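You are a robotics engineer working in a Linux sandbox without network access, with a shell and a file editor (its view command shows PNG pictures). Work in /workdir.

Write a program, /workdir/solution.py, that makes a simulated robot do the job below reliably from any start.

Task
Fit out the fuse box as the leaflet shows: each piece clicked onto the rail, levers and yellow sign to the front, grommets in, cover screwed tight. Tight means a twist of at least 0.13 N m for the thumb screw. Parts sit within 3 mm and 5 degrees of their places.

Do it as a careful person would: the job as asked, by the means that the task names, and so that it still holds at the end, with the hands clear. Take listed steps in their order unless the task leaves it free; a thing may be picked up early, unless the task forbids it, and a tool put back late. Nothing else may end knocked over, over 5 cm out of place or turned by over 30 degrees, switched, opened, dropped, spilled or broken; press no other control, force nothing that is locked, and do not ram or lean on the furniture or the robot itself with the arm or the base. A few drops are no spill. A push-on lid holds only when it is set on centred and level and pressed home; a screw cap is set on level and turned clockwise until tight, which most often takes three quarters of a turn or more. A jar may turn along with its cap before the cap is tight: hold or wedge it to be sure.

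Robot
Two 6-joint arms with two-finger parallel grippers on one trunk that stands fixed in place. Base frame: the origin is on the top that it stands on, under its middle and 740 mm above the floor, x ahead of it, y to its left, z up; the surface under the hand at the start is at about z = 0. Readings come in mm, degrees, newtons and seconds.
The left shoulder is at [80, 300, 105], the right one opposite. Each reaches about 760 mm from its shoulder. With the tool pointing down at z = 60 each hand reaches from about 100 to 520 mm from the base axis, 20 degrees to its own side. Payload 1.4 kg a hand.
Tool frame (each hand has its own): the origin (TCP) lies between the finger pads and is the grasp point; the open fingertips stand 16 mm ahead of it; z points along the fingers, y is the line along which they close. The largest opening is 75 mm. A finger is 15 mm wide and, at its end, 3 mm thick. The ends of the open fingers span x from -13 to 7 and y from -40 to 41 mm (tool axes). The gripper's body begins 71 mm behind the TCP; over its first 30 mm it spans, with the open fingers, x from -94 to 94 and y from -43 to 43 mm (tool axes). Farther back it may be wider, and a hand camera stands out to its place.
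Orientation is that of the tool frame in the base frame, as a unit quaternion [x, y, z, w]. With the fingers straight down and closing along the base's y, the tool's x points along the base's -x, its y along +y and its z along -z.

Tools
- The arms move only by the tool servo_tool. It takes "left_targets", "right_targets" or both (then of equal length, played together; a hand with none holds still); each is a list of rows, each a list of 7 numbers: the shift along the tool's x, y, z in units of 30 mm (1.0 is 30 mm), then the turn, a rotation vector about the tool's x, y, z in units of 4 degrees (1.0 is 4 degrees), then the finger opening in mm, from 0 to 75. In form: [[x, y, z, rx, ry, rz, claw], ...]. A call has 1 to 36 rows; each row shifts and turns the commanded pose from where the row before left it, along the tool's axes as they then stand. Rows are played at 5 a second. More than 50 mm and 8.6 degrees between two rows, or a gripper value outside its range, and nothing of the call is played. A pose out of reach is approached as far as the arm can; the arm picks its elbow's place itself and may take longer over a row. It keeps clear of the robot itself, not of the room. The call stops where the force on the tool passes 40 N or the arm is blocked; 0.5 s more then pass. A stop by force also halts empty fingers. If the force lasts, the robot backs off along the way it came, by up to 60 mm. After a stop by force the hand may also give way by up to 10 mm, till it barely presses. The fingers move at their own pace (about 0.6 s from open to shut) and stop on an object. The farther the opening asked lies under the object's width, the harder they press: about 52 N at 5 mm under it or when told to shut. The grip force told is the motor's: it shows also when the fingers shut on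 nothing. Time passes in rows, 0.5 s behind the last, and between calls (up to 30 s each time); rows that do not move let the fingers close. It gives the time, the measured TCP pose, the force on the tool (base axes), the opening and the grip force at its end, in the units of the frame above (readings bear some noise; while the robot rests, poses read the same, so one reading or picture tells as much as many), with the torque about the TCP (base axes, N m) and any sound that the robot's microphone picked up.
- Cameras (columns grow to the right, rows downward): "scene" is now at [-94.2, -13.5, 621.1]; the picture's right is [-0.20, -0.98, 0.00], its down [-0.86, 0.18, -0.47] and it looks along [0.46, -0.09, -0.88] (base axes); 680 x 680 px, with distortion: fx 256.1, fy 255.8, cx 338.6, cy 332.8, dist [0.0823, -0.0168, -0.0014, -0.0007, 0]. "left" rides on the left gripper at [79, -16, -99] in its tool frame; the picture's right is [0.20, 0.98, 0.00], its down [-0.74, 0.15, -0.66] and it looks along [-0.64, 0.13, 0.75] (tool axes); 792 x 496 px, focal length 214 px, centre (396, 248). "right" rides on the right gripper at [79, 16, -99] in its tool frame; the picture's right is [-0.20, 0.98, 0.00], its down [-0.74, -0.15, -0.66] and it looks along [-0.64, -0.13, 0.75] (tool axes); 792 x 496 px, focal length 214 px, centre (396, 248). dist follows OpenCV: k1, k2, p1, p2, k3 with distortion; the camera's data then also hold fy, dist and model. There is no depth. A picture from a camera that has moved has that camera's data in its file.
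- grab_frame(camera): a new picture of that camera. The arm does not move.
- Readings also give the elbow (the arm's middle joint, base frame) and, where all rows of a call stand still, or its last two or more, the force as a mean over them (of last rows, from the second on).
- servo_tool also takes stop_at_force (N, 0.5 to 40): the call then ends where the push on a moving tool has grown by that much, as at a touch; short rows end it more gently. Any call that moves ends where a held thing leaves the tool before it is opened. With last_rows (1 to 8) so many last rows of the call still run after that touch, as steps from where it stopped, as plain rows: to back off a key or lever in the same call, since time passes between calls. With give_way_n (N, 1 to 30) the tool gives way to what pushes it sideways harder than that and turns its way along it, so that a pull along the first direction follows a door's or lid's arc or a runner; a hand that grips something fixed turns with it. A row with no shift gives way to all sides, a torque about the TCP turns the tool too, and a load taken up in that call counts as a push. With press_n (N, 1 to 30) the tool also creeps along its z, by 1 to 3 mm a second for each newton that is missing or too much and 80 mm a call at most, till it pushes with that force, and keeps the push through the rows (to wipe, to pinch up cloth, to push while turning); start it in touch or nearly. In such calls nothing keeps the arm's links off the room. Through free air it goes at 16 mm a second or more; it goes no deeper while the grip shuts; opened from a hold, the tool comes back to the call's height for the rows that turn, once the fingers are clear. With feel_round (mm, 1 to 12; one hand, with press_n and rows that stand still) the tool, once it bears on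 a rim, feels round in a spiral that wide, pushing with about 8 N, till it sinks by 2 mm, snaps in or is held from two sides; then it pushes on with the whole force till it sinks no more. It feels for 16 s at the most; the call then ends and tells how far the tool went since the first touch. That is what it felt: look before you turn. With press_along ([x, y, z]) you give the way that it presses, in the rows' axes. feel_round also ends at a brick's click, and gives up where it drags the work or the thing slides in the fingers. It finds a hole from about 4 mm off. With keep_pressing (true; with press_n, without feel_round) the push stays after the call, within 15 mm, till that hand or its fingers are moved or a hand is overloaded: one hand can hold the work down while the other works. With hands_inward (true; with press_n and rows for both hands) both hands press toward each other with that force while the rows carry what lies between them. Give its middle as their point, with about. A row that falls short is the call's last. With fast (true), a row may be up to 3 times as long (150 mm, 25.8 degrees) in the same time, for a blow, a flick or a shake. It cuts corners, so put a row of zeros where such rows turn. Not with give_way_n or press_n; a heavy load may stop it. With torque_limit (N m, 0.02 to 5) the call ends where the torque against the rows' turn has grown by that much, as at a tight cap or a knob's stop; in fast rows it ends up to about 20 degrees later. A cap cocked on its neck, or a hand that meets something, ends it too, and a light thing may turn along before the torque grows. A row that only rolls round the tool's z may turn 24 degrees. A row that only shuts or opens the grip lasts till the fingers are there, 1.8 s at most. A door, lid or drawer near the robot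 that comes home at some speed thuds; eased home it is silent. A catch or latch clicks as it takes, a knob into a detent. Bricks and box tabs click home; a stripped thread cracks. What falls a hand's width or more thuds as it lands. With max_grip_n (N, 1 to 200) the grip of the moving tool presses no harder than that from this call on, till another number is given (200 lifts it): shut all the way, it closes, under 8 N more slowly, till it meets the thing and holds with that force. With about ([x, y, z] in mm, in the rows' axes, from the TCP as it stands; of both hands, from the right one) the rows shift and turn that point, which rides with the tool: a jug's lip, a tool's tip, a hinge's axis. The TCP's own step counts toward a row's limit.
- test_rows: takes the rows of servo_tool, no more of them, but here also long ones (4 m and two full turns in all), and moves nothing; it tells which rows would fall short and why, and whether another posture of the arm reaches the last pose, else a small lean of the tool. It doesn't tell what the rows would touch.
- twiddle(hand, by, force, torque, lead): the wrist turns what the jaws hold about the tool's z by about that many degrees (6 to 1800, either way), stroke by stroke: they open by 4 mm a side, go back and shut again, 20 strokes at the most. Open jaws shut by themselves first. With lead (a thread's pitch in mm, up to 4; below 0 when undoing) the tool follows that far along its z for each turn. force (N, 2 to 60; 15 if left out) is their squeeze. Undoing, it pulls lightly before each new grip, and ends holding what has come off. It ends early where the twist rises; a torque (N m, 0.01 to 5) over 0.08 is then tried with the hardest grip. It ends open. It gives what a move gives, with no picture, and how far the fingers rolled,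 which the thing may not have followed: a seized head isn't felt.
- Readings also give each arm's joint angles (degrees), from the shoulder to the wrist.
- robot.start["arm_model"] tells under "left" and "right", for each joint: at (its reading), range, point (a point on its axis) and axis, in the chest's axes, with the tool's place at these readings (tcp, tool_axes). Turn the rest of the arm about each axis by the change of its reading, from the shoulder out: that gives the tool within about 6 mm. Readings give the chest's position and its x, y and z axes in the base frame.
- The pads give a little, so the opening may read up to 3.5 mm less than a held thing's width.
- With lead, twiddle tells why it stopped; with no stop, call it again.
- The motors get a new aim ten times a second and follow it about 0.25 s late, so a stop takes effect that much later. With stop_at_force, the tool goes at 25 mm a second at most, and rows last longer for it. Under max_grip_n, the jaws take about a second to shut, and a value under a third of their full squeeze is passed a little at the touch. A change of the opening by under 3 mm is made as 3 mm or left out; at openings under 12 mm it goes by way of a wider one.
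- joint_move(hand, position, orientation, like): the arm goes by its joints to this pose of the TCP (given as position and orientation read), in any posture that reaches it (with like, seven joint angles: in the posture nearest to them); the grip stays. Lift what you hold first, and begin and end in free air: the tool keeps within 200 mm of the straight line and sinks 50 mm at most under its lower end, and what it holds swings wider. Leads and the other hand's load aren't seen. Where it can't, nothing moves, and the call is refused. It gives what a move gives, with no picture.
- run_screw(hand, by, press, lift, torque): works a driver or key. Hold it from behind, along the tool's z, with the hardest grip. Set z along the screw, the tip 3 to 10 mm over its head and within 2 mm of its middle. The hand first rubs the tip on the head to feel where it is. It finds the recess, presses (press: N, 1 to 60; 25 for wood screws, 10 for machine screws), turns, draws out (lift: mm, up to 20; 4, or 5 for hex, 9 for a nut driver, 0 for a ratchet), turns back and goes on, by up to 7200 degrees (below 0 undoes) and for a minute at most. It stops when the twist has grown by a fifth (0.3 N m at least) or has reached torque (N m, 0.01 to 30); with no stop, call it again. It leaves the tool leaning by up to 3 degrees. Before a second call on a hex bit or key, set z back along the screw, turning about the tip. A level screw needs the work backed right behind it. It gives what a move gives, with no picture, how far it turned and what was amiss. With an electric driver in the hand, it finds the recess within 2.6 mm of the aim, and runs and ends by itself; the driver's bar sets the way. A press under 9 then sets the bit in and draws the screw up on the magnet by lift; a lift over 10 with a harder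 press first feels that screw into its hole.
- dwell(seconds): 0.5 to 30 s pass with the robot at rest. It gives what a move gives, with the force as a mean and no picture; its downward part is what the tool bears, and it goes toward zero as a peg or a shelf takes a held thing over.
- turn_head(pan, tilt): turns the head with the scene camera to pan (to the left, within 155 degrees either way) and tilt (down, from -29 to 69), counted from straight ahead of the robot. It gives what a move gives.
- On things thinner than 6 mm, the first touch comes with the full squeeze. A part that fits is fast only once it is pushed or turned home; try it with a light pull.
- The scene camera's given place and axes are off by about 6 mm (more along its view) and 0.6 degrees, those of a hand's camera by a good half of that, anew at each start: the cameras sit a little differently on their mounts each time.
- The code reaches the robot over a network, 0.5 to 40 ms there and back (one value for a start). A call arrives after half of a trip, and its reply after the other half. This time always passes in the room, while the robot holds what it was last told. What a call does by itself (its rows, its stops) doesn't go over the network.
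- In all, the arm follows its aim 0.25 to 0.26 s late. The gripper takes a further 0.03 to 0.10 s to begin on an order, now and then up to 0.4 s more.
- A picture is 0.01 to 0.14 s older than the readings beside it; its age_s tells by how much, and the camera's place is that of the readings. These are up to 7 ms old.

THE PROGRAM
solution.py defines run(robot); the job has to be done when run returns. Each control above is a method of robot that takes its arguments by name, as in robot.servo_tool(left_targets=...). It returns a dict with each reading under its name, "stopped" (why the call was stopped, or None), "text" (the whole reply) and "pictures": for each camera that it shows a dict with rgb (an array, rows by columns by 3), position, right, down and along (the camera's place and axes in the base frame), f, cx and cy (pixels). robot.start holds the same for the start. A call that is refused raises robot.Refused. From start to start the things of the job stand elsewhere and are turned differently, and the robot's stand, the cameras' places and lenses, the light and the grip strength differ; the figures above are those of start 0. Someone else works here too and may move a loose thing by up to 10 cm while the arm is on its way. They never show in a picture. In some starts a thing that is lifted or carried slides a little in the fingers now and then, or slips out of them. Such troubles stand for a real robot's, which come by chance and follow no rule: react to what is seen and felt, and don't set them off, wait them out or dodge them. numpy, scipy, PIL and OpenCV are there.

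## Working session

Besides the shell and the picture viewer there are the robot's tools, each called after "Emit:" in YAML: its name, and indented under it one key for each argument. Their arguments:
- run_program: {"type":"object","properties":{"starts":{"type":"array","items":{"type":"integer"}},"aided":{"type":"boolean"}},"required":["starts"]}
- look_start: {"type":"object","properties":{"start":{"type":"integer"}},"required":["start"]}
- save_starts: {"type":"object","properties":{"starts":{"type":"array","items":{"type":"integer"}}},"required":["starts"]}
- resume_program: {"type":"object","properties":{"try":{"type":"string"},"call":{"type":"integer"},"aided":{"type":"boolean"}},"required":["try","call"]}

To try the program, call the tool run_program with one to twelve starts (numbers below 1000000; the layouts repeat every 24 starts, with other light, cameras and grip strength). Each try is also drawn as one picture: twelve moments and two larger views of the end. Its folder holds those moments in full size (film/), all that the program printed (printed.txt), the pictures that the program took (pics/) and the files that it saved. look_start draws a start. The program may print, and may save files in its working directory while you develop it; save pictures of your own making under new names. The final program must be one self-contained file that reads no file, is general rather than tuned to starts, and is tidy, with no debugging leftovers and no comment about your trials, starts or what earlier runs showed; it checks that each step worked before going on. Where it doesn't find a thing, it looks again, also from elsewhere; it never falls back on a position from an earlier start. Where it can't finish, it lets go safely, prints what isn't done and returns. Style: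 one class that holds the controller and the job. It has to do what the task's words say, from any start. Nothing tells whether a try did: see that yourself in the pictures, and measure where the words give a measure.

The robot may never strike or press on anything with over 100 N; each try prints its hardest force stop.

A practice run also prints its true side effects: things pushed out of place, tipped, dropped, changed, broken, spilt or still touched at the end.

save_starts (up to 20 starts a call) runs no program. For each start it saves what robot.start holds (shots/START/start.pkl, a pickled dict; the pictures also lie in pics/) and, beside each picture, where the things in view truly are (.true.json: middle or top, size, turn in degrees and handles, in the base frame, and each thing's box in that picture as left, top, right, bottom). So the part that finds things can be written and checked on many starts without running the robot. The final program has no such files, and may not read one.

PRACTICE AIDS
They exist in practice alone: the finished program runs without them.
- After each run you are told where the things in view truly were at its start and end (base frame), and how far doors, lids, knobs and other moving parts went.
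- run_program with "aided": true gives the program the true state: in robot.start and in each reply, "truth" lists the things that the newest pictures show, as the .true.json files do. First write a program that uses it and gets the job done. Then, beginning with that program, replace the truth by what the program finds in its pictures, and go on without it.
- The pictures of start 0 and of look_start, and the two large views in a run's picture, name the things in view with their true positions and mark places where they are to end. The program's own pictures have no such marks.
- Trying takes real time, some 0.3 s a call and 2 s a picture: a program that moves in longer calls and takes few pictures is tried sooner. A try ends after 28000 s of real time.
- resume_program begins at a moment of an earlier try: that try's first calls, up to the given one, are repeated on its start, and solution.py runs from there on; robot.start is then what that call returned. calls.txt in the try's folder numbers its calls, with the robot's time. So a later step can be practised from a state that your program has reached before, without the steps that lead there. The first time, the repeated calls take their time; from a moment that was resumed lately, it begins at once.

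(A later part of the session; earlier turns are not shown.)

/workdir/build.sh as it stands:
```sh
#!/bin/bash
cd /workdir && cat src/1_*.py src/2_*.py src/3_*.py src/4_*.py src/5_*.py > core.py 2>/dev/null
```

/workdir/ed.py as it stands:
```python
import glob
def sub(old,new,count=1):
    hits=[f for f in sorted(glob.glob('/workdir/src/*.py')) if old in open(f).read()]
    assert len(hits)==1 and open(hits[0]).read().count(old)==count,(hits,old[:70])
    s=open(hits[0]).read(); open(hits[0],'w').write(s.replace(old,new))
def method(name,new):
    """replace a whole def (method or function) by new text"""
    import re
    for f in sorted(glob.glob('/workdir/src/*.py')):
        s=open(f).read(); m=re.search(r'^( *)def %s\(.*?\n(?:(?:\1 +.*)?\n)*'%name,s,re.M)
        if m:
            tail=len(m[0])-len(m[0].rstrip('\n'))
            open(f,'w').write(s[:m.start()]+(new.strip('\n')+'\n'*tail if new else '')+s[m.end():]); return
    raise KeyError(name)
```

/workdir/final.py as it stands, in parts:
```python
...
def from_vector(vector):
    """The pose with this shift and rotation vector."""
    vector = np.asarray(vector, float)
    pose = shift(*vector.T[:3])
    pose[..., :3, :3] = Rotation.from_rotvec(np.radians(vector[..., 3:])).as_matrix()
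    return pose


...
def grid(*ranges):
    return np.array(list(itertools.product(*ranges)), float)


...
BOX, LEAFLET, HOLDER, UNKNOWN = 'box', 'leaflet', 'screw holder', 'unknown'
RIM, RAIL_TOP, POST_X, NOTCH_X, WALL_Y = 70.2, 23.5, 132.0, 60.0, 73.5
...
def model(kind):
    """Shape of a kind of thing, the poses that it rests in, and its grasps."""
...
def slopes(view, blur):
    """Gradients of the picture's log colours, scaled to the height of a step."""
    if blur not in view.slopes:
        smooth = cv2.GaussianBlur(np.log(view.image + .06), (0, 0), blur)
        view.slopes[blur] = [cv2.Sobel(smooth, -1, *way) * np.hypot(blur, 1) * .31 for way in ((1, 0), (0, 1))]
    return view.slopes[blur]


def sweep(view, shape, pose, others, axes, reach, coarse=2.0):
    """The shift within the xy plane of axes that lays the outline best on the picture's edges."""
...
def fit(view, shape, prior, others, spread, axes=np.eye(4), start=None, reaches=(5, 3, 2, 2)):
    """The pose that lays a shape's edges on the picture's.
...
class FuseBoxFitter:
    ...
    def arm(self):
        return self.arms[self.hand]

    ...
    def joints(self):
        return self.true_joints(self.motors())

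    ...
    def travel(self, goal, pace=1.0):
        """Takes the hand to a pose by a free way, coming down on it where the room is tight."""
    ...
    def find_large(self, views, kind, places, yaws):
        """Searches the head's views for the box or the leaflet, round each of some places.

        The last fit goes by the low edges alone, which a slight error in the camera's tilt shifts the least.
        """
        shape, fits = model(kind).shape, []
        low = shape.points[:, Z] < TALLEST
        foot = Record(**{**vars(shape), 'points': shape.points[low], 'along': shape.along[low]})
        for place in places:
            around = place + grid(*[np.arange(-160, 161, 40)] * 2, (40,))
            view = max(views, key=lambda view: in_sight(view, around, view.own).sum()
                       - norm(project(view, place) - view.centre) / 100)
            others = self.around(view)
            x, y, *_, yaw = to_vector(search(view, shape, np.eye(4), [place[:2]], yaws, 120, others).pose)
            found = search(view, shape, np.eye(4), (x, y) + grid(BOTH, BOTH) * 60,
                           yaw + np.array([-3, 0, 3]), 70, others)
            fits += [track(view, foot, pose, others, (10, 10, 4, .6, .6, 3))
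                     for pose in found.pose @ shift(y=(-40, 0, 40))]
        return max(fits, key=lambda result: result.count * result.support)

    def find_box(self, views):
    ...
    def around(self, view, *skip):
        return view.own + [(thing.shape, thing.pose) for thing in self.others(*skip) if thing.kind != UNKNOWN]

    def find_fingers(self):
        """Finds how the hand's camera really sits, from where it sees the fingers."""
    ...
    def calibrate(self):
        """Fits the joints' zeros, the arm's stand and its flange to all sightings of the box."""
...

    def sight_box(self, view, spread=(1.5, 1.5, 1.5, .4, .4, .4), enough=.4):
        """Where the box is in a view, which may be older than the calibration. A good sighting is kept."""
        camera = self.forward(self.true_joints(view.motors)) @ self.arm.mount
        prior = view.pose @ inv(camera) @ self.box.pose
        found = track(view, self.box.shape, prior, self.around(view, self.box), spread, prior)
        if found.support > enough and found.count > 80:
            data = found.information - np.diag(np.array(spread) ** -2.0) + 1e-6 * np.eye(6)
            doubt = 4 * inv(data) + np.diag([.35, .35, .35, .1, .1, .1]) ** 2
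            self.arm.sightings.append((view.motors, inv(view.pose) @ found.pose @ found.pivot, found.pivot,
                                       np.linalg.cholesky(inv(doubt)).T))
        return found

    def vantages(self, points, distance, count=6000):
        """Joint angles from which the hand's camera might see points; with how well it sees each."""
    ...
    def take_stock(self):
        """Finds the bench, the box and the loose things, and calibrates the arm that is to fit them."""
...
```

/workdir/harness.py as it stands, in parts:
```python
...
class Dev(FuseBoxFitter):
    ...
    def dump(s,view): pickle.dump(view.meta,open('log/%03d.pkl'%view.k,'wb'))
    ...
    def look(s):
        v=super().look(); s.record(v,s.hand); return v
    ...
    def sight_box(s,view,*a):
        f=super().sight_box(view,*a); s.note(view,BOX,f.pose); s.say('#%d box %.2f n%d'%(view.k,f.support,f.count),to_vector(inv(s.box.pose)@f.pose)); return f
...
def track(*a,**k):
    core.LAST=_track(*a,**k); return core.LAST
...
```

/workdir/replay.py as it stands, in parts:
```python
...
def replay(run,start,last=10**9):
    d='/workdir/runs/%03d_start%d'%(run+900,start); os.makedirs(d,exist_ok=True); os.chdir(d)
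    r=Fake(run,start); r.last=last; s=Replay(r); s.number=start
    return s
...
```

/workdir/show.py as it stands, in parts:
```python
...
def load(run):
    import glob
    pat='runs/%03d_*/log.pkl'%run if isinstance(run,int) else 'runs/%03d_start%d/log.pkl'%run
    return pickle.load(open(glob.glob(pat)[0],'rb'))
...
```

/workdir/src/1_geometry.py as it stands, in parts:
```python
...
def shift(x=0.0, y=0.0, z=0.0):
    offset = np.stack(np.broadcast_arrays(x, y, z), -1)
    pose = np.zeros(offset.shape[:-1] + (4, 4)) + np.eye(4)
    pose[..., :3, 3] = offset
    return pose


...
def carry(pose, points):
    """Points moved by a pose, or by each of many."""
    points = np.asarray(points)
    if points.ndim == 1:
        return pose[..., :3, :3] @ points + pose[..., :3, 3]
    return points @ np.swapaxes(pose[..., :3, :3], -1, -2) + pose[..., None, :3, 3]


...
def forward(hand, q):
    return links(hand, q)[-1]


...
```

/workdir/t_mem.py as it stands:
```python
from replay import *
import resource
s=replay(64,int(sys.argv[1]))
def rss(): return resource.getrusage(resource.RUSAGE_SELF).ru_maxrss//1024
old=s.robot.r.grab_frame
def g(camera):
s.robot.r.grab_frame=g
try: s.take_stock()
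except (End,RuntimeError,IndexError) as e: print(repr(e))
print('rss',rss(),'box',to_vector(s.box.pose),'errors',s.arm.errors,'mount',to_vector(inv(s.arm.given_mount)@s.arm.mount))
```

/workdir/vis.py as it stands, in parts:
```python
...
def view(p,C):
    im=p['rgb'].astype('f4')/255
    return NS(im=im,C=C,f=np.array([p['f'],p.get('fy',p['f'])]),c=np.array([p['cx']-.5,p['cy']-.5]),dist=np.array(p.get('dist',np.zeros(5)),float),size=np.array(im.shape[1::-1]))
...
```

```bash
cd /workdir && sed -n 1,282p src/3_vision.py
```

```text
# ---------------------------------------------------------------- vision

LOOSELY = (8, 8, 1.5, .6, .6, 8)        # how far a thing may be from where it is expected: mm and degrees
ON_BENCH = (5, 5, 1.5, .6, .6, 4)
FREELY = (5, 5, 5, 6, 6, 6)
IN_HOLDER = (.8, .8, .8, .6, .6, .1)
IN_HAND = (5, 5, .4, .3, .3, 3)
MIRRORED = ((-.7, -.35, .1, .6), (.27, .44, .48, .62))      # the rise of a mirrored ray, and the brightness there


def camera_pose(picture):
    pose = shift(*picture['position'])
    u, _, v = np.linalg.svd(np.stack([picture['right'], picture['down'], picture['along']], 1))
    pose[:3, :3] = u @ v
    return pose


def make_view(picture, pose):
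    """A picture freed of distortion, with its camera."""
    focal = np.array([picture['f'], picture.get('fy', picture['f'])], float)
    centre = np.array([picture['cx'], picture['cy']]) - .5
    image = np.asarray(picture['rgb'], 'f4') / 255
    if np.any(picture.get('dist', 0)):
        matrix = np.array([[focal[0], 0, centre[0]], [0, focal[1], centre[1]], [0, 0, 1]])
        image = cv2.undistort(image, matrix, np.array(picture['dist'], float))
    valid = cv2.erode(image.any(2).astype('u1'), np.ones((11, 11), 'u1')) > 0
    return Record(image=image, valid=valid, pose=pose, focal=focal, centre=centre,
                  size=np.array(image.shape[1::-1]), own=[], slopes={})


def project(view, points):
    local = (points - view.pose[:3, 3]) @ view.pose[:3, :3]
    return local[..., :2] / np.maximum(local[..., 2:], 1e-3) * view.focal + view.centre


def rays(view, pixels):
    flat = (pixels - view.centre) / view.focal
    return unit(np.concatenate([flat, np.ones_like(flat[..., :1])], -1)) @ view.pose[:3, :3].T


def sample(image, pixels):
    """Image values at an array (rows, columns, 2) of places."""
    return cv2.remap(image, pixels.astype('f4'), None, cv2.INTER_LINEAR)


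def cast(bodies, origin, directions, margin=0.0):
    """What rays meet first among bodies (shape, pose), grown by a margin, and the bench."""
    count = len(directions)
    hit = Record(depth=np.minimum(origin[2] / np.maximum(-directions[:, 2], 1e-6), 5000),
                 colour=np.tile(BENCH, (count, 1)), normal=np.zeros((count, 3)),
                 body=np.full(count, -1), part=np.full(count, -1))
    for number, (shape, pose) in enumerate(bodies):
        start, local = carry(inv(pose), origin), directions @ pose[:3, :3]
        towards = shape.middle - start
        reach = local @ towards
        radius = shape.radius + 2 * margin
        near = np.nonzero((towards @ towards - reach ** 2 < radius ** 2) & (reach > -radius))[0]
        for k in np.array_split(near, len(near) // 4000 + 1) if len(near) else ():
            slope = (local[k] @ shape.planes[:, :3].T).astype('f4')
            slope[slope == 0] = 1e-9
            meets = -(shape.planes[:, :3] @ start + shape.planes[:, 3] - margin).astype('f4') / slope
            entering = np.where(slope < 0, meets, -np.inf)
            enter = np.maximum.reduceat(entering, shape.starts, 1)
            leave = np.minimum.reduceat(np.where(slope > 0, meets, np.inf), shape.starts, 1)
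            enter[(enter > leave) | (enter < 0)] = np.inf
            first = enter.min(1) < hit.depth[k]
            k, depth, part = k[first], enter[first].min(1), enter[first].argmin(1)
            normal = shape.planes[(entering[first] == depth[:, None]).argmax(1), :3] @ pose[:3, :3].T
            hit.depth[k], hit.body[k], hit.part[k], hit.normal[k] = depth, number, part, normal
            mirrored = directions[k] - 2 * normal * (directions[k] * normal).sum(1, keepdims=True)
            hit.colour[k] = np.where(shape.shiny[part, None], np.interp(mirrored[:, 2:], *MIRRORED),
                                     shape.colours[part] * (.72 + .28 * np.clip(normal[:, 2:], -.5, 1)))
    return hit


def outline(view, shape, pose, others, every=1):
    """The points of a shape's edges that should show, with the contrast across them.

    Off the bench there is no telling what a shiny part mirrors, and so which side of its edges is brighter.
    """
    eye = view.pose[:3, 3]
    points = carry(pose, shape.points)
    pixels = project(view, points)
    k = np.nonzero((pixels > 3).all(1) & (pixels < view.size - 4).all(1)
                   & ((points - eye) @ view.pose[:3, 2] > 15))[0][::every]
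    points, pixels, along = points[k], pixels[k], shape.along[k] @ pose[:3, :3].T
    sight = unit(points - eye)
    across = np.cross(sight, along)
    aside = unit(across) * .2 / view.focal[0]
    hit = cast([(shape, pose)] + others, eye, np.vstack([sight - aside, sight + aside]))
    own, contrast = (hit.body == 0).reshape(2, -1), hit.colour[len(k):] - hit.colour[:len(k)]
    shiny = (own & shape.shiny[hit.part * (hit.body == 0)].reshape(2, -1)).any(0)
    sharp = ((hit.normal[len(k):] * hit.normal[:len(k)]).sum(1) < .5) | ~own.all(0)
    contrast[shiny & ~sharp] = 0
    shiny &= sharp & ((pose[Z, 3] > 25) | (norm(contrast, axis=1) < .3))
    contrast[shiny] = .15
    shows = ((hit.depth.reshape(2, -1).max(0) > norm(points - eye, axis=1) - 1.5) & (norm(across, axis=1) > .25)
             & own.any(0) & (norm(contrast, axis=1) > .14))
    normals = unit(project(view, points + along * .1) - pixels)[:, ::-1] * (-1, 1)
    normals *= np.sign(((project(view, points + across * .1) - pixels) * normals).sum(1))[:, None]
    return Record(points=shape.points[k][shows], pixels=pixels[shows], normals=normals[shows],
                  contrast=contrast[shows], shiny=shiny[shows])


def probe(view, edges, reach):
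    """How far along its normal each edge lies in the picture, and how clear it is."""
    steps = np.arange(-reach - 1.5, reach + 1.51, .5)
    line = edges.pixels[:, None] + steps[:, None] * edges.normals[:, None]
    along = edges.normals[:, None, ::-1] * (-1, 1)
    profile = sum(cv2.remap(view.image, (line + a * along).astype('f4'), None, cv2.INTER_CUBIC,
                            borderMode=cv2.BORDER_REPLICATE) for a in (-1, 0, 1)) / 3
    profile = (profile * unit(edges.contrast)[:, None]).sum(2)
    slope = (profile[:, 4:] + profile[:, 3:-1] - profile[:, 1:-3] - profile[:, :-4]) / 2
    slope[edges.shiny] = abs(slope[edges.shiny])
    before, here, after, steps = slope[:, :-2], slope[:, 1:-1], slope[:, 2:], steps[3:-3]
    merit = np.minimum(here / norm(edges.contrast, axis=1)[:, None], .5) * np.exp(-.8 * (steps / reach) ** 2)
    merit[(here < before) | (here <= after)] = -1
    best = np.arange(len(merit)), merit.argmax(1)
    offset = steps[best[1]] + .25 * (before - after)[best] / np.minimum((before + after - 2 * here)[best], -1e-6)
    clear = np.where(merit[best] > 0, np.clip((here[best] - .025) / .08, 0, 1), 0)
    return np.where(clear > 0, offset, 0), clear


def slopes(view, blur):
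    """Gradients of the picture's log colours, scaled to the height of a step."""
    if blur not in view.slopes:
        smooth = cv2.GaussianBlur(np.log(view.image + .06), (0, 0), blur)
        view.slopes[blur] = [cv2.Sobel(smooth, -1, *way) * np.hypot(blur, 1) * .31 for way in ((1, 0), (0, 1))]
    return view.slopes[blur]


def sweep(view, shape, pose, others, axes, reach, coarse=2.0):
    """The shift within the xy plane of axes that lays the outline best on the picture's edges."""
    distance = max((carry(pose, shape.middle) - view.pose[:3, 3]) @ view.pose[:3, 2], 60)
    scale = view.focal[0] / distance
    step = max(coarse / scale, reach / 14)
    edges = outline(view, shape, pose, others, max(1, len(shape.points) // 330))
    if len(edges.points) < 8:
        return 0.0, pose
    span = np.arange(-(reach // step), reach // step + .5) * step
    offsets = grid(span, span) @ axes[:3, :2].T
    pixels = project(view, carry(pose, edges.points).astype('f4') + offsets[:, None].astype('f4'))
    by_x, by_y = ((sample(slope, pixels) * unit(edges.contrast).astype('f4')).sum(2) / 1.73
                  for slope in slopes(view, min((1, 1.5, 2.2, 3.2, 4.5), key=lambda b: abs(b - .55 * step * scale))))
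    nx, ny = edges.normals.T.astype('f4')
    rise = by_x * nx + by_y * ny
    match = np.clip((np.where(edges.shiny, abs(rise), rise) - .5 * abs(by_y * nx - by_x * ny)) / .3, -.3, 1)
    merit = match.sum(1) / (len(nx) + 6) * (1 - .1 * (offsets ** 2).sum(1) / max(reach, 1) ** 2)
    return merit.max(), shift(*offsets[merit.argmax()]) @ pose


def fit(view, shape, prior, others, spread, axes=np.eye(4), start=None, reaches=(5, 3, 2, 2)):
    """The pose that lays a shape's edges on the picture's.

    spread tells how far it may be from the prior, along and about the given axes. The
    result's support is the share of the edges that were found where they should be.
    """
    pivot = shift(*shape.middle)
    pivot[:3, :3] = prior[:3, :3].T @ axes[:3, :3]
    back, belief = inv(pivot), np.diag(np.asarray(spread, float) ** -2)
    pose = prior if start is None else start
    for reach in reaches:
        edges = outline(view, shape, pose, others)
        if len(edges.points) < 8:
            return Record(pose=pose, support=0.0, count=0, information=belief, pivot=pivot)
        offset, clear = probe(view, edges, reach)
        goal = (edges.pixels * edges.normals).sum(1) + offset
        for _ in range(3):
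            nudged = pose @ pivot @ from_vector(np.eye(7, 6, -1) * .02) @ back
            places = (project(view, carry(nudged, edges.points)) * edges.normals).sum(2)
            slope, miss = (places[1:] - places[0]) / .02, goal - places[0]
            weighted = slope * clear / (1 + (4 * miss / reach) ** 2) ** 2 / (reach / 2) ** 2
            information = weighted @ slope.T + belief
            pull = weighted @ miss - belief @ to_vector(back @ inv(prior) @ pose @ pivot)
            pose = pose @ pivot @ from_vector(np.linalg.solve(information, pull)) @ back
    found = clear * (abs(miss) < .8)
    return Record(pose=pose, support=found.mean(), count=found.sum(), information=information, pivot=pivot)


def track(view, shape, prior, others, spread, axes=np.eye(4)):
    """Like fit, but first searches as far as spread allows in the xy plane of the axes."""
    middle, frame = carry(prior, shape.middle), axes.copy()
    frame[:3, 3] = middle
    step = np.degrees(4 / shape.radius)
    count = min(int(2 * spread[5] / step), 6)
    swept = sorted((sweep(view, shape, frame @ turn(Z, k * step) @ inv(frame) @ prior, others, axes,
                           2 * max(spread[:2])) for k in range(-count, count + 1)), key=lambda result: -result[0])
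    starts = [prior] + [pose for _, pose in swept[:2]]
    if abs(unit(middle - view.pose[:3, 3]) @ axes[:3, Z]) < .75:
        starts.append(sweep(view, shape, prior, others, view.pose, 2 * max(spread[:2]))[1])
    return max((fit(view, shape, prior, others, spread, axes, start) for start in starts),
               key=lambda result: result.count * result.support)


def patch(view, shape, pose, border=0):
    """Pixels that cover a shape in the picture."""
    corners = project(view, carry(pose, shape.corners))
    low, high = np.clip([corners.min(0) - border, corners.max(0) + border], 0, view.size - 1)
    step = max(1.0, (high - low).max() / 110)
    return grid(np.arange(low[0], high[0] + .1, step), np.arange(low[1], high[1] + .1, step))


def log_colours(view, pixels):
    return np.log(sample(view.image, pixels[None])[0] + .03)


def difference(view, shape, first, second, others):
    """Evidence, from the colours alone, that a shape has the first pose rather than the second."""
    pixels = patch(view, shape, first)
    a, b = (cast([(shape, pose)] + others, view.pose[:3, 3], rays(view, pixels)) for pose in (first, second))
    change = np.log(a.colour / b.colour)
    both = (norm(change, axis=1) > .5) & (a.body <= 0) & (b.body <= 0)
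    if both.sum() < 6:
        return 0.0
    seen, change = log_colours(view, pixels[both]), change[both]
    change -= change.mean(0)
    return float(((seen - seen.mean(0)) * change).sum() / max((change ** 2).sum(), 1e-6) * np.sqrt(both.sum()))


def likeness(view, shape, pose, others, among=False):
    """The correlation of a shape's colours and the bench's round it, or also those of the others, with the picture."""
    pixels = patch(view, shape, pose, 5)
    hit = cast([(shape, pose)] + others, view.pose[:3, 3], rays(view, pixels))
    close = cast([(shape, pose)], view.pose[:3, 3], rays(view, pixels), 6).body == 0
    use = close & ((hit.body <= 0) | among)
    if (hit.body == 0).sum() < 20:
        return 0.0
    seen, drawn = (colours - colours.mean(0) for colours in (log_colours(view, pixels[use]), np.log(hit.colour[use])))
    return float((seen * drawn).sum() / max(norm(seen) * norm(drawn), 1e-6))


def cap_kind(view, kind, pose, others):
    """The piece, as wide as this kind, whose cap has the colour that the picture shows; None if it is hidden."""
    shape = model(kind).shape
    pixels = patch(view, shape, pose)
    hit = cast([(shape, pose)] + others, view.pose[:3, 3], rays(view, pixels))
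    kinds = [other for other in CAPS if half_width(other) == half_width(kind)]
    tints = np.log((np.array([CAPS[other] for other in kinds]) + .03) / (np.array(WHITE) + .03))
    strengths, costs = np.arange(.6, 1.6, .05)[:, None, None], []
    for face in abs(hit.normal @ pose[:3, :3]).T > .9:
        cap, body = (pixels[face & (hit.body == 0) & np.isin(hit.part, parts)] for parts in ((0,), (1, 2)))
        count = min(len(cap), len(body))
        if count >= 12:
            miss = np.median(log_colours(view, cap), 0) - np.median(log_colours(view, body), 0) - strengths * tints
            miss -= .7 * miss.mean(2, keepdims=True)
            costs.append(count * (norm(miss, axis=2) + .1 * np.maximum(.9 - strengths[..., 0], 0)).min(0))
    return kinds[np.argmin(sum(costs))] if costs else None


def search(view, shape, rest, places, yaws, reach, others):
    """The best fit of a shape that rests on the bench near one of some places.

    A small shape has few edges, so more starts are tried and its colours count too.
    """
    small, rest = shape.radius < 25, shift(*-carry(rest, shape.middle)[:2]) @ rest
    poses = [shift(*place) @ turn(Z, yaw) @ rest for place in places for yaw in yaws]
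    swept = [sweep(view, shape, pose, others, np.eye(4), reach, 1.3 if small else 2) for pose in poses]
    starts = [pose for _, pose in sorted(swept, key=lambda result: -result[0])[:7 if small else 3]]
    if shape.shiny.all():
        starts[4:] = glints(view, shape, poses, others, reach)[:4]
    fits = [fit(view, shape, pose, others, LOOSELY, reaches=(4 if small else 7, 4, 3, 2, 2)) for pose in starts]
    return max(fits, key=lambda found: found.support + likeness(view, shape, found.pose, others) if small
               else found.count * found.support)


def search_askew(view, kind, place, reach, others):
    """The best few fits of a thing that lies or leans, any way up, on what is at the height of a place."""
    shape, ups, fits = model(kind).shape, grid(*[np.arange(-2, 3)] * 3), []
    ups = ups[(abs(ups).max(1) == 2) & (ups @ (5, 1, 0) >= 0) & ((ups[:, Y] == 0) | (kind != SCREW))]
    for up in ups[ups.min(1) >= 0] if kind == GROMMET else ups:
        rest = from_vector([0, 0, 0, *Rotation.align_vectors((0, 0, 1), up)[0].as_rotvec(degrees=True)])
        rest = shift(z=place[Z] - carry(rest, shape.corners)[:, Z].min()) @ rest
        fits.append(search(view, shape, rest, [place[:2]], np.arange(0, 360, 18), reach, others))

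    def merit(found):
        return -found.count ** .5 * found.support * max(likeness(view, shape, found.pose, others, True), .1)

    fits = [fit(view, shape, found.pose @ way, others, FREELY, reaches=(7, 5, 3, 2, 2))
            for found in sorted(fits, key=merit)[:8] for way in MIRROR[:1 + (kind in CAPS)]]
    return sorted(fits, key=merit)[:4]
```

Emit:
save_starts:
  starts: [319,320,321,323,324,325,326,332,333]

```text
shots/319: start.pkl, pics/000_scene.true.json, pics/000_right.true.json, pics/000_left.true.json
shots/320: start.pkl, pics/000_scene.true.json, pics/000_right.true.json, pics/000_left.true.json
shots/321: start.pkl, pics/000_scene.true.json, pics/000_right.true.json, pics/000_left.true.json
shots/323: start.pkl, pics/000_scene.true.json, pics/000_right.true.json, pics/000_left.true.json
shots/324: start.pkl, pics/000_scene.true.json, pics/000_right.true.json, pics/000_left.true.json
shots/325: start.pkl, pics/000_scene.true.json, pics/000_right.true.json, pics/000_left.true.json
shots/326: start.pkl, pics/000_scene.true.json, pics/000_right.true.json, pics/000_left.true.json
shots/332: start.pkl, pics/000_scene.true.json, pics/000_right.true.json, pics/000_left.true.json
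shots/333: start.pkl, pics/000_scene.true.json, pics/000_right.true.json, pics/000_left.true.json
```

```bash
cd /workdir && cat > t_dump.py <<'EOF'
from replay import *
import io,contextlib
os.makedirs('/workdir/cal',exist_ok=True)
for a in sys.argv[1:]:
    run,start=map(int,a.split(':'))
    s=replay(run,start); V=[]; keep={}
    def sb(view,*a):
        view.slopes.clear(); V.append(view)
        if len(V)==9: raise End
    s.sight_box=sb
    with contextlib.redirect_stdout(io.StringIO()):
        try: s.take_stock()
        except (End,IndexError,AssertionError) as e: pass
    for v in V: v.image=(v.image*255).round().astype('u1')
    pickle.dump(dict(views=V,box=s.box.pose,things=[(t.kind,t.pose) for t in s.things],arm=s.arm,hand=s.hand),open('/workdir/cal/%d.pkl'%start,'wb'))
    print(start,len(V),s.hand,flush=True)
EOF
(timeout 560 python t_dump.py 64:329 64:330 64:331 64:324 64:325 64:326 64:332 64:333 61:314 61:312 > /tmp/a.txt 2>&1 & timeout 560 python t_dump.py 61:313 61:315 61:316 61:317 61:318 61:319 61:320 61:321 61:322 61:323 > /tmp/b.txt 2>&1; wait); cat /tmp/a.txt /tmp/b.txt | tail -30; cat t_prep2.py
```

```text
329 9 left
330 8 left
331 9 left
324 9 left
325 9 left
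326 9 left
332 9 left
333 9 left
314 9 left
312 9 right
313 9 left
315 9 left
316 9 left
317 9 right
318 9 left
319 9 left
320 9 left
321 9 left
322 9 left
323 9 left
import sys
if sys.argv[1]=='old': sys.path.insert(0,'/workdir/old'); import core; sys.path.pop(0)
from replay import *
import io,contextlib,copy
start=int(sys.argv[2]); R=np.random.default_rng(1)
s=replay(61,start); prep=s.prepare
def stop(*a): raise End
s.prepare=stop
with contextlib.redirect_stdout(io.StringIO()):
    try: s.take_stock()
    except End: pass
arms=copy.deepcopy(s.arms); files=list(s.robot.r.files); p0=s.box.pose.copy()
for k in range(int(sys.argv[4])):
    s.arms=copy.deepcopy(arms); s.arm.mount=s.arm.given_mount
    for a in s.arms.values(): a.mount=a.given_mount
    s.robot.r.files=list(files); d=R.uniform(-1,1,3)*float(sys.argv[3]); s.box.pose=shift(*d[:2])@p0@turn(Z,d[2]/8); sup=[]
    def sb(view,*a):
        f=FuseBoxFitter.sight_box(s,view,*a); sup.append('%.2f'%f.support); return f
    s.sight_box=sb
    with contextlib.redirect_stdout(io.StringIO()):
        try: prep(s.fitter)
        except RuntimeError as e: sup.append('FAIL')
    print(d,s.arm.errors[:8],' '.join(sup[:9]),'|',' '.join(sup[18:]),flush=True)
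```

```bash
cd /workdir && cat > t_loc.py <<'EOF'
from harness import *
def cases(starts):
    for st in starts:
        D=pickle.load(open('/workdir/cal/%d.pkl'%st,'rb'))
        for v in D['views']: v.image=v.image.astype('f4')/255
        yield st,D
shape=model(BOX).shape
def old(v,prior,others): return track(v,shape,prior,others,(22,22,8,3,3,3),prior)
def locate(view,prior,others,a=5,n=4,reach=42):
    turns = from_vector(np.c_[np.zeros((27, 3)), grid(*[(-a, 0, a)] * 3)])
    swept = sorted((sweep(view, shape, pose, others, view.pose, reach, 3) for pose in view.pose @ turns @ inv(view.pose) @ prior), key=lambda r:-r[0])
    return max((fit(view, shape, prior, others, (30,30,20,6,6,6), prior, pose, (8,5,3,2,2)) for _,pose in swept[:n]), key=lambda r:r.count*r.support)
if __name__=='__main__':
  R=np.random.default_rng(0)
  for st,D in cases(map(int,sys.argv[1:])):
    out=[[],[]]; T=[0,0]
    for v in D['views']:
        others=v.own+[(model(k).shape,p) for k,p in D['things'] if k!=BOX]
        for i,f in enumerate((old,locate)):
            t=time.time(); r=f(v,D['box'],others); T[i]+=time.time()-t; out[i].append('%.2f'%r.support)
        v.slopes.clear()
    print(st,' '.join(out[0]),'|',' '.join(out[1]),'%.0f %.0f'%tuple(T),flush=True)
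EOF
(timeout 560 python t_loc.py 329 330 331 324 325 326 332 333 314 312 > /tmp/a.txt 2>&1 & timeout 560 python t_loc.py 313 315 316 317 318 319 320 321 322 323 > /tmp/b.txt 2>&1; wait); cat /tmp/a.txt /tmp/b.txt
```

```text
329 0.29 0.20 0.31 0.36 0.29 0.75 0.21 0.29 0.50 | 0.42 0.50 0.23 0.36 0.41 0.75 0.49 0.67 0.85 4 7
330 0.77 0.77 0.66 0.85 0.77 0.57 0.81 0.62 | 0.57 0.82 0.66 0.85 0.77 0.25 0.81 0.37 4 7
331 0.78 0.37 0.87 0.81 0.84 0.84 0.93 0.77 0.74 | 0.78 0.82 0.87 0.81 0.84 0.84 0.93 0.71 0.73 4 6
324 0.49 0.93 0.90 0.81 0.84 0.73 0.61 0.81 0.85 | 0.68 0.93 0.90 0.81 0.84 0.73 0.69 0.44 0.85 3 6
325 0.82 0.87 0.85 0.76 0.77 0.79 0.56 0.83 0.79 | 0.82 0.87 0.85 0.76 0.77 0.79 0.80 0.83 0.79 6 10
326 0.73 0.26 0.60 0.54 0.85 0.23 0.79 0.71 0.35 | 0.73 0.65 0.67 0.67 0.85 0.59 0.79 0.71 0.67 5 9
332 0.81 0.51 0.83 0.22 0.81 0.30 0.59 0.51 0.49 | 0.81 0.79 0.84 0.69 0.81 0.33 0.62 0.79 0.54 6 10
333 0.71 0.73 0.81 0.28 0.77 0.66 0.80 0.41 0.79 | 0.71 0.76 0.79 0.81 0.79 0.66 0.81 0.72 0.79 4 7
314 0.75 0.34 0.63 0.71 0.61 0.74 0.46 0.80 0.59 | 0.75 0.65 0.66 0.71 0.48 0.74 0.49 0.39 0.58 3 6
312 0.71 0.84 0.83 0.90 0.69 0.81 0.64 0.41 0.41 | 0.71 0.84 0.84 0.90 0.69 0.47 0.78 0.81 0.54 5 8
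313 0.78 0.86 0.76 0.71 0.88 0.38 0.87 0.84 0.75 | 0.78 0.86 0.37 0.71 0.89 0.65 0.87 0.84 0.75 7 11
315 0.78 0.88 0.85 0.89 0.76 0.75 0.82 0.65 0.87 | 0.78 0.88 0.85 0.88 0.76 0.76 0.82 0.65 0.87 5 10
316 0.81 0.32 0.81 0.78 0.55 0.47 0.86 0.47 0.78 | 0.80 0.88 0.81 0.78 0.77 0.92 0.86 0.64 0.78 4 8
317 0.86 0.68 0.89 0.76 0.44 0.78 0.78 0.46 0.50 | 0.86 0.42 0.89 0.76 0.74 0.78 0.78 0.81 0.88 5 8
318 0.71 0.56 0.42 0.70 0.77 0.67 0.78 0.65 0.42 | 0.71 0.20 0.81 0.70 0.76 0.67 0.78 0.65 0.79 5 9
319 0.59 0.12 0.39 0.87 0.81 0.32 0.63 0.44 0.44 | 0.46 0.79 0.86 0.89 0.81 0.60 0.83 0.41 0.81 4 8
320 0.87 0.78 0.37 0.85 0.67 0.44 0.81 0.78 0.82 | 0.87 0.78 0.76 0.85 0.67 0.83 0.81 0.78 0.82 4 7
321 0.81 0.53 0.47 0.74 0.81 0.76 0.84 0.77 0.24 | 0.60 0.36 0.79 0.50 0.81 0.76 0.84 0.44 0.80 4 6
322 0.90 0.52 0.60 0.65 0.81 0.57 0.48 0.66 0.84 | 0.90 0.54 0.71 0.42 0.54 0.44 0.79 0.66 0.84 3 5
323 0.84 0.88 0.88 0.78 0.87 0.85 0.68 0.92 0.80 | 0.83 0.88 0.88 0.78 0.87 0.86 0.68 0.92 0.80 4 7
```

```bash
cd /workdir && cat > t_loc2.py <<'EOF'
from t_loc import *
def locate2(view,prior,others,rounds=((5,42),(4,24),(2.5,12)),n=3,reaches=(8,6,4,3,2,2)):
    spread=(30,30,20,6,6,6)
    best=track(view, shape, prior, others, (22,22,8,3,3,3), prior); out=[best.support]
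    for a,reach in rounds:
        steps = np.vstack([np.c_[np.zeros((27, 3)), grid(*[(-a, 0, a)] * 3)], [(0,0,3*a,0,0,0),(0,0,-3*a,0,0,0)]])
        swept = sorted((sweep(view, shape, pose, others, view.pose, reach, 3) for pose in view.pose @ from_vector(steps) @ inv(view.pose) @ best.pose), key=lambda r:-r[0])
        best = max([best]+[fit(view, shape, prior, others, spread, prior, pose, reaches) for _,pose in swept[:n]], key=lambda r:r.count*r.support)
        out.append(best.support)
    return out
if __name__=='__main__':
  for st,D in cases(map(int,sys.argv[1:])):
    out=[]; t=time.time()
    for v in D['views']:
        others=v.own+[(model(k).shape,p) for k,p in D['things'] if k!=BOX]
        out.append(locate2(v,D['box'],others)); v.slopes.clear()
    print(st,' | '.join(' '.join('%2.0f'%(100*x) for x in row) for row in np.array(out).T),'%.0f'%(time.time()-t),flush=True)
EOF
(timeout 560 python t_loc2.py 329 330 326 332 314 312 > /tmp/a.txt 2>&1 & timeout 560 python t_loc2.py 316 317 318 319 321 322 > /tmp/b.txt 2>&1; wait); cat /tmp/a.txt /tmp/b.txt
```

```text
329 29 20 31 36 29 75 21 29 50 | 92 50 36 36 68 75 28 79 85 | 92 83 43 36 83 75 30 79 85 | 92 83 72 44 83 75 37 79 85 18
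330 77 77 66 85 77 57 81 62 | 77 82 66 85 77 78 81 62 | 77 82 66 85 77 78 81 75 | 77 82 66 85 77 78 81 75 19
326 73 26 60 54 85 23 79 71 35 | 73 66 67 65 85 60 79 71 67 | 73 66 67 65 85 60 79 71 67 | 73 66 67 65 85 60 79 71 67 23
332 81 51 83 22 81 30 59 51 49 | 81 78 83 69 81 76 78 79 79 | 81 79 83 70 81 76 78 79 79 | 81 79 83 70 81 76 79 79 79 29
314 75 34 63 71 61 74 46 80 59 | 75 34 67 71 72 74 81 80 59 | 75 34 67 71 72 74 81 80 59 | 75 44 67 71 72 74 81 80 59 18
312 71 84 83 90 69 81 64 41 41 | 71 84 84 90 69 81 78 81 82 | 71 84 84 90 69 81 78 81 82 | 71 84 84 90 69 81 78 81 82 22
316 81 32 81 78 55 47 86 47 78 | 81 88 81 78 77 92 86 64 78 | 81 88 81 78 77 92 87 64 78 | 81 88 81 78 77 92 87 64 78 20
317 86 68 89 76 44 78 78 46 50 | 86 86 89 76 74 78 78 81 88 | 86 86 89 76 74 78 78 81 88 | 86 86 89 76 74 78 78 81 88 22
318 71 56 42 70 77 67 78 65 42 | 71 65 81 70 77 68 78 65 79 | 71 65 81 70 77 68 78 65 79 | 72 65 81 70 77 68 78 65 79 24
319 59 12 39 87 81 32 63 44 44 | 75 79 86 87 81 85 83 44 81 | 75 79 86 87 81 85 83 68 81 | 75 79 86 87 81 85 83 68 81 20
321 81 53 47 74 81 76 84 77 24 | 81 53 45 74 81 76 84 77 80 | 81 58 45 74 81 76 84 77 80 | 81 70 79 74 81 76 84 77 80 20
322 90 52 60 65 81 57 48 66 84 | 90 52 61 65 81 67 51 66 84 | 90 52 61 65 81 67 79 66 84 | 90 52 61 65 81 67 79 66 84 19
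```

```bash
cd /workdir && cat > e2.py <<'EOF'
from ed import *
sub('''def patch(view, shape, pose, border=0):''','''def locate(view, shape, prior, others, spread, axes):
    """Like track, for a camera that may be turned by several degrees any way."""
    best = track(view, shape, prior, others, spread, axes)
    steps = np.vstack([grid((0,), (0,), (0,), *[(-1, 0, 1)] * 3), grid((0,), (0,), (-3, 3), (0,), (0,), (0,))])
    for size, reach in ((5, 42), (4, 24), (3, 16), (2.5, 12)):
        if best.support > .75:
            break
        poses = view.pose @ from_vector(size * steps) @ inv(view.pose) @ best.pose
        swept = sorted((sweep(view, shape, pose, others, view.pose, reach, 3) for pose in poses),
                       key=lambda result: -result[0])
        fits = [fit(view, shape, prior, others, spread, axes, pose, (8, 6, 4, 3, 2, 2)) for _, pose in swept[:3]]
        best = max(best, *fits, key=lambda result: result.count * result.support)
    return best


def patch(view, shape, pose, border=0):''')
sub('''    def sight_box(self, view, spread=(1.5, 1.5, 1.5, .4, .4, .4), enough=.4):''','''    def sight_box(self, view, spread=(1.5, 1.5, 1.5, .4, .4, .4), enough=.4, method=track):''')
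sub('''        found = track(view, self.box.shape, prior, self.around(view, self.box), spread, prior)
''','''        found = method(view, self.box.shape, prior, self.around(view, self.box), spread, prior)
        view.slopes.clear()
''')
sub('''                     for pose in found.pose @ shift(y=(-40, 0, 40))]
''','''                     for pose in found.pose @ shift(y=(-40, 0, 40))]
            view.slopes.clear()
''')
method('prepare','''    def circle_box(self):
        """Calibrates the arm on views of the box from all round: roughly as they come, then finely on them all."""
        corners = carry(self.box.pose, grid((-150, 0, 150), (-75, 75), (RIM,)))
        q, merit = self.vantages(corners, 300, 20000)
        q = q[merit.sum(1) >= min(.8 * merit.sum(1).max(), np.sort(merit.sum(1))[::-1][:150].min())]
        chosen, views = [q[0]], []
        for _ in range(8):
            distances = [norm((q - other) * (1, 1, 1, 1.5, 1.5, .5), axis=1) for other in chosen]
            chosen.append(q[np.min(distances, 0).argmax()])
        while chosen:
            goal = chosen.pop(np.argmin([abs(other - self.joints()).max() for other in chosen]))
            self.travel(self.forward(goal))
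            if self.arm.mount is self.arm.given_mount:
                self.find_fingers()
            views.append(self.look())
            self.sight_box(views[-1], (22, 22, 15, 4, 4, 4), .62, locate)
            self.calibrate()
        for size in (2, 1):
            self.arm.sightings = []
            for view in views:
                self.sight_box(view, size * np.array([4, 4, 3, 1, 1, 1]), .5)
            self.calibrate()

    def prepare(self, hand):
        """Puts a hand to work; the first time, calibrates it on the box."""
        self.hand = hand
        for _ in range(3):
            if len(self.arm.sightings) < 5:
                self.circle_box()
        if len(self.arm.sightings) < 3:
            raise RuntimeError('the hand camera does not find the box')
''')
EOF
python e2.py && ./build.sh && grep -n "def grid" -A4 src/1_geometry.py && grep -n "def sight_box" -A8 harness.py; grep -n "sightings" src/*.py | cut -c1-150
```

```text
76:def grid(*ranges):
77-    return np.array(list(itertools.product(*ranges)), float)
78-
79-
80-def unit(vectors):
75:    def sight_box(s,view,*a):
76-        f=super().sight_box(view,*a); s.note(view,BOX,f.pose); s.say('#%d box %.2f n%d'%(view.k,f.support,f.count),to_vector(inv(s.box.pose)@f.pose)); return f
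77-    def refresh(s,view,thing,*a):
78-        p=thing.pose; ok=super().refresh(view,thing,*a); s.note(view,thing.kind,thing.pose)
79-        s.say('#%d see'%view.k,thing.kind,ok,'%.2f'%core.LAST.support,'moved',to_vector(inv(p)@thing.pose),'facing %.1f'%thing.facing,s.truly(thing)); return ok
80-    def measure_grip(s,view):
81-        g=s.grip; f=super().measure_grip(view); s.note(view,s.held.kind,f.pose); s.say('#%d grip %.2f n%d'%(view.k,f.support,f.count),to_vector(s.grip@inv(g)),'w',s.width); return f
82-    def plan(s,thing,*a):
83-        t=time.time(); p=super().plan(thing,*a); s.say('plan',thing.kind,s.hand,'cost %.1f'%p.cost,'lean',p.grasp.lean,'w',p.grasp.width,'final' if p.final else fmt(p.target),'%.1fs'%(time.time()-t)); return p
src/4_class.py:65:                                     given_mount=mount, mount=mount, sightings=[])
src/4_class.py:517:        """Fits the joints' zeros, the arm's stand and its flange to all sightings of the box."""
src/4_class.py:519:        if not arm.sightings:
src/4_class.py:521:        motors, seen, pivots, weights = (np.array(column) for column in zip(*arm.sightings))
src/4_class.py:547:            self.arm.sightings.append((view.motors, inv(view.pose) @ found.pose @ found.pivot, found.pivot,
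src/4_class.py:587:            self.arm.sightings = []
src/4_class.py:596:            if len(self.arm.sightings) < 5:
src/4_class.py:598:        if len(self.arm.sightings) < 3:
```

```bash
cd /workdir && sed -i 's/if len(self.arm.sightings) < 5:/if len(self.arm.sightings) < 4:/' src/4_class.py && ./build.sh && sed -i 's/s=replay(61,start)/s=replay(61 if start<324 else 64,start)/' t_prep2.py && (timeout 560 sh -c 'python t_prep2.py new 329 15 5; python t_prep2.py new 326 15 3; python t_prep2.py new 321 15 3' > /tmp/a.txt 2>&1 & timeout 560 sh -c 'python t_prep2.py new 314 15 5; python t_prep2.py new 332 15 3; python t_mem.py 329 | grep rss' > /tmp/b.txt 2>&1; wait); cut -c1-220 /tmp/a.txt /tmp/b.txt
```

```text
[  0.4  13.5 -10.7] [ -1.3  -0.3   0.3  -5.3  -0.9  -5.4 -32.1  23.2] 0.92 0.88 0.71 0.65 0.82 0.76 0.77 0.78 0.85 | 0.92 0.88 0.71 0.66 0.82 0.76 0.72 0.79 0.83
[13.5 -5.6 -2.3] [ -0.3  -0.3   0.3  -5.3  -0.9  -5.3 -19.    0.5] 0.92 0.88 0.71 0.65 0.82 0.81 0.77 0.78 0.85 | 0.92 0.88 0.71 0.66 0.82 0.76 0.72 0.79 0.83
[ 9.8 -2.7  1.5] [  0.2  -0.3   0.3  -5.3  -0.9  -5.3 -22.6   1.8] 0.92 0.88 0.71 0.65 0.82 0.80 0.77 0.79 0.85 | 0.92 0.88 0.71 0.66 0.82 0.76 0.72 0.79 0.83
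[-14.2   7.6   1.1] [  0.1  -0.3   0.3  -5.3  -0.9  -5.3 -46.6  12.2] 0.92 0.88 0.71 0.65 0.82 0.80 0.77 0.78 0.85 | 0.92 0.88 0.71 0.66 0.82 0.76 0.72 0.79 0.83
[-5.1  8.7 -5.9] [ -0.7  -0.3   0.3  -5.3  -0.9  -5.4 -37.6  16.3] 0.92 0.88 0.71 0.65 0.82 0.80 0.77 0.79 0.85 | 0.92 0.88 0.71 0.65 0.82 0.76 0.72 0.79 0.83
[  0.4  13.5 -10.7] [-1.4  0.5  0.7 -2.3  0.7 -2.6 -3.4 19.1] 0.73 0.66 0.68 0.67 0.81 0.60 0.75 0.71 0.65 | 0.73 0.66 0.68 0.65 0.81 0.60 0.75 0.71 0.65
[13.5 -5.6 -2.3] [-0.4  0.5  0.7 -2.3  0.7 -2.6 10.6 -4.3] 0.73 0.66 0.68 0.65 0.81 0.60 0.75 0.71 0.65 | 0.73 0.66 0.68 0.65 0.81 0.60 0.75 0.71 0.65
[ 9.8 -2.7  1.5] [ 0.1  0.5  0.7 -2.3  0.7 -2.6  7.4 -3.3] 0.73 0.66 0.68 0.65 0.81 0.60 0.75 0.71 0.65 | 0.73 0.66 0.68 0.65 0.81 0.60 0.75 0.71 0.65
[  0.4  13.5 -10.7] [-2.2  0.3  0.9  0.7 -1.7  0.7 11.6 16.5] 0.81 0.70 0.79 0.75 0.81 0.76 0.84 0.77 0.78 | 0.81 0.69 0.79 0.74 0.81 0.76 0.84 0.77 0.78
[13.5 -5.6 -2.3] [-1.2  0.3  0.9  0.6 -1.7  0.7 25.4 -6.7] 0.81 0.70 0.79 0.74 0.81 0.76 0.84 0.77 0.78 | 0.81 0.69 0.79 0.74 0.81 0.76 0.84 0.77 0.78
[ 9.8 -2.7  1.5] [-0.7  0.3  0.9  0.6 -1.7  0.7 22.2 -5.6] 0.81 0.72 0.79 0.75 0.81 0.76 0.84 0.77 0.78 | 0.81 0.69 0.79 0.73 0.81 0.76 0.84 0.77 0.77
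[  0.4  13.5 -10.7] [-1.6  0.2  0.4 -0.4 -2.2  0.7 -3.2  2.5] 0.75 0.65 0.66 0.71 0.75 0.76 0.80 0.79 0.59 | 0.75 0.65 0.67 0.71 0.75 0.76 0.80 0.79 0.65
[13.5 -5.6 -2.3] [ -0.6   0.2   0.4  -0.4  -2.1   0.7  10.6 -20.8] 0.75 0.67 0.66 0.71 0.73 0.75 0.79 0.79 0.59 | 0.75 0.65 0.67 0.71 0.73 0.75 0.78 0.79 0.65
[ 9.8 -2.7  1.5] [ -0.1   0.2   0.4  -0.4  -2.1   0.7   7.3 -19.7] 0.75 0.68 0.66 0.71 0.73 0.75 0.79 0.79 0.59 | 0.75 0.65 0.67 0.71 0.73 0.75 0.79 0.79 0.65
[-14.2   7.6   1.1] [ -0.2   0.2   0.4  -0.4  -2.2   0.7 -16.7  -9.2] 0.75 0.68 0.66 0.71 0.80 0.78 0.81 0.79 0.59 | 0.75 0.70 0.67 0.71 0.80 0.78 0.81 0.79 0.65
[-5.1  8.7 -5.9] [-1.   0.2  0.4 -0.4 -2.2  0.7 -8.3 -4.7] 0.75 0.66 0.66 0.71 0.77 0.76 0.81 0.79 0.59 | 0.75 0.69 0.67 0.71 0.77 0.76 0.81 0.79 0.65
[  0.4  13.5 -10.7] [ -1.5  -0.2  -0.   -3.6   0.3   0.2 -16.5  22.6] 0.81 0.79 0.85 0.70 0.83 0.75 0.81 0.79 0.79 | 0.81 0.79 0.84 0.70 0.83 0.75 0.78 0.78 0.79
[13.5 -5.6 -2.3] [-0.5 -0.2 -0.  -3.6  0.3  0.2 -2.6 -0.9] 0.81 0.79 0.85 0.70 0.83 0.75 0.81 0.79 0.79 | 0.81 0.79 0.84 0.70 0.83 0.75 0.78 0.78 0.79
[ 9.8 -2.7  1.5] [-0.  -0.2 -0.  -3.6  0.3  0.2 -5.8  0.1] 0.81 0.79 0.85 0.70 0.83 0.75 0.81 0.79 0.79 | 0.81 0.79 0.84 0.70 0.83 0.75 0.78 0.78 0.79
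rss 96 96 PIC 002_scene.png
rss 111 108 PIC 004_scene.png
rss 120 120 PIC 006_scene.png
rss 132 122 PIC 013_scene.png
rss 134 134 PIC 015_scene.png
rss 140 140 PIC 017_scene.png
rss 205 192 PIC 025_left.png
rss 205 192 PIC 027_left.png
rss 242 192 PIC 028_left.png
rss 242 193 PIC 032_left.png
rss 242 210 PIC 035_left.png
rss 242 193 PIC 039_left.png
rss 264 193 PIC 043_left.png
rss 264 193 PIC 046_left.png
rss 264 197 PIC 050_left.png
rss 264 202 PIC 054_left.png
rss 264 206 PIC 058_left.png
rss 264 box [224.2 304.6   0.    0.    0.  -89.8] errors [  0.   -0.3   0.3  -5.3  -0.9  -5.3 -32.5   5.1   3.7  -0.   -0.5  -0.3  -1.    0.2  -0.2  -0.2   0.1] mount [ 4.7  0.5  8.5 -0.   0.  -0. ]
```

```bash
cd /workdir && cut -c1-100 runs/064_start331/calls.txt | sed -n '1,3p'; grep -v -E "servo_tool$|grab_frame$|joint_move$|turn_head$" runs/064_start331/calls.txt | head; ls runs/064_start331/film
```

```text
1 2.1 s turn_head
2 2.2 s grab_frame
3 3.9 s turn_head
00_0s.png
01_16s.png
02_76s.png
03_192s.png
04_361s.png
05_504s.png
06_768s.png
07_1052s.png
08_1364s.png
09_1596s.png
10_1865s.png
11_2091s.png
```

```bash
cd /workdir && sed -n 84,173p src/1_geometry.py
```

```text
def within(points, others, radius):
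    """Which points lie near one of the others."""
    return cKDTree(others).query(points)[0] < radius if len(others) else np.zeros(len(points), bool)


def densest(points, radius, weights=None):
    """Marks the points in the fullest ball of this radius."""
    if not len(points):
        return np.zeros(0, bool)
    near = norm(points[::len(points) // 200 + 1, None] - points, axis=2) < radius
    return near[np.argmax(near.sum(1) if weights is None else near @ weights)]


def rectangle(points, votes, angle):
    """The rectangle round the origin, turned by an angle, that holds most votes."""
    steps = np.arange(-1500, 1501, 10)
    total = np.histogram2d(*carry(turn(Z, -angle), points)[:, :2].T, [steps] * 2, weights=votes)[0]
    total, zero = np.pad(total.cumsum(0).cumsum(1), (1, 0)), len(steps) // 2
    ends = [[zero - 10, zero + 10], [zero - 10, zero + 10]]
    for axis in (X, Y) * 3:
        low, high = ends[1 - axis]
        strip = total.take(high, 1 - axis) - total.take(low, 1 - axis)
        ends[axis] = [zero - strip[zero::-1].argmin(), zero + strip[zero:].argmax()]
    (left, right), (front, back) = steps[ends]
    return Record(pose=turn(Z, angle), reach=np.array([right, back, -left, -front]), votes=np.ptp(strip[ends[Y]]))


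# ---------------------------------------------------------------- the arms

SIDE = {'left': 1, 'right': -1}
BASE = {hand: np.array([60.0, 300.0 * side, 0.0]) for hand, side in SIDE.items()}
JOINTS = ((Z, (0, 0, 0), 0), (Y, (20, 0, 105), 0), (Y, (0, 0, 264), -90),
          (Y, (245, 0, 60), -90), (X, (0, 0, -74), 0), (Z, (0, 0, 0), 0))
FLANGE = shift(-44, 0, -166.3) @ turn(Y, 180)
LOWEST = np.array([-140, -75, 24, -88, -88, -118])
HIGHEST = np.array([140, 115, 172, 88, 88, 118])
MASSES = ((1, 1.2, (0, 0, 132)), (2, 1.0, (125, 0, 50)), (3, 0.45, (0, 0, -55)),
          (4, 0.4, (0, 0, -10)), (6, 0.7, (-40, 0, -95)))
SAG = np.array([0, 0.06, 0, 0.52, 1.1, 0])          # degrees per N m, unseen by the motors
STIFFNESS = np.array([1.5, 1.5, 1.5, 0.18, 0.18, 0.18])     # N m per degree


def links(hand, q):
    """The frames of the six joints and of the tool."""
    q, frame, frames = np.asarray(q, float), shift(*BASE[hand]), []
    for k, (axis, place, rest) in enumerate(JOINTS):
        frame = frame @ shift(*place) @ turn(axis, q[..., k] + rest)
        frames.append(frame)
    return frames + [frame @ FLANGE]


def forward(hand, q):
    return links(hand, q)[-1]


def inverse(hand, pose):
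    """Joint angles for tool poses, and the room left to the nearest joint limit."""
    wrist = pose @ inv(FLANGE)
    x, y, z = np.moveaxis(wrist[..., :3, 3] - BASE[hand], -1, 0)
    swing = np.arctan2(y, x)
    rest = turn(Z, -np.degrees(swing)) @ wrist
    pitch = np.arctan2(rest[..., 0, 2], rest[..., 2, 2])
    out, up = np.hypot(x, y) + 74 * np.sin(pitch) - 20, z + 74 * np.cos(pitch) - 105
    upper, fore = 264, np.hypot(245, 60)
    bend = np.arccos(np.clip((out ** 2 + up ** 2 - upper ** 2 - fore ** 2) / (2 * upper * fore), -1, 1))
    shoulder = np.arctan2(out, up) - np.arctan2(fore * np.sin(bend), upper + fore * np.cos(bend))
    elbow = bend + np.arctan2(60, 245)
    q = np.degrees(np.stack([swing, shoulder, elbow, pitch + np.pi - shoulder - elbow,
                             np.arcsin(np.clip(-rest[..., 1, 2], -1, 1)),
                             np.arctan2(rest[..., 1, 0], rest[..., 1, 1])], -1))
    q = (q + 180) % 360 - 180
    return q, np.minimum(q - LOWEST, HIGHEST - q).min(-1)


def leg(start, goal):
    """Joint angles along a straight line in joint space."""
    return np.linspace(start, goal, int(abs(goal - start).max()) + 2)


def joint_torques(frames, point, force):
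    return np.stack([(np.cross(point - frame[..., :3, 3], force) * frame[..., :3, axis]).sum(-1)
                     for frame, (axis, _, _) in zip(frames, JOINTS)], -1) / 1000


def sag(hand, q):
    frames = links(hand, q)
    return SAG * sum(joint_torques(frames, carry(frames[link], place), (0, 0, -9.81 * mass))
                     * (np.arange(6) <= link) for link, mass, place in MASSES)
```

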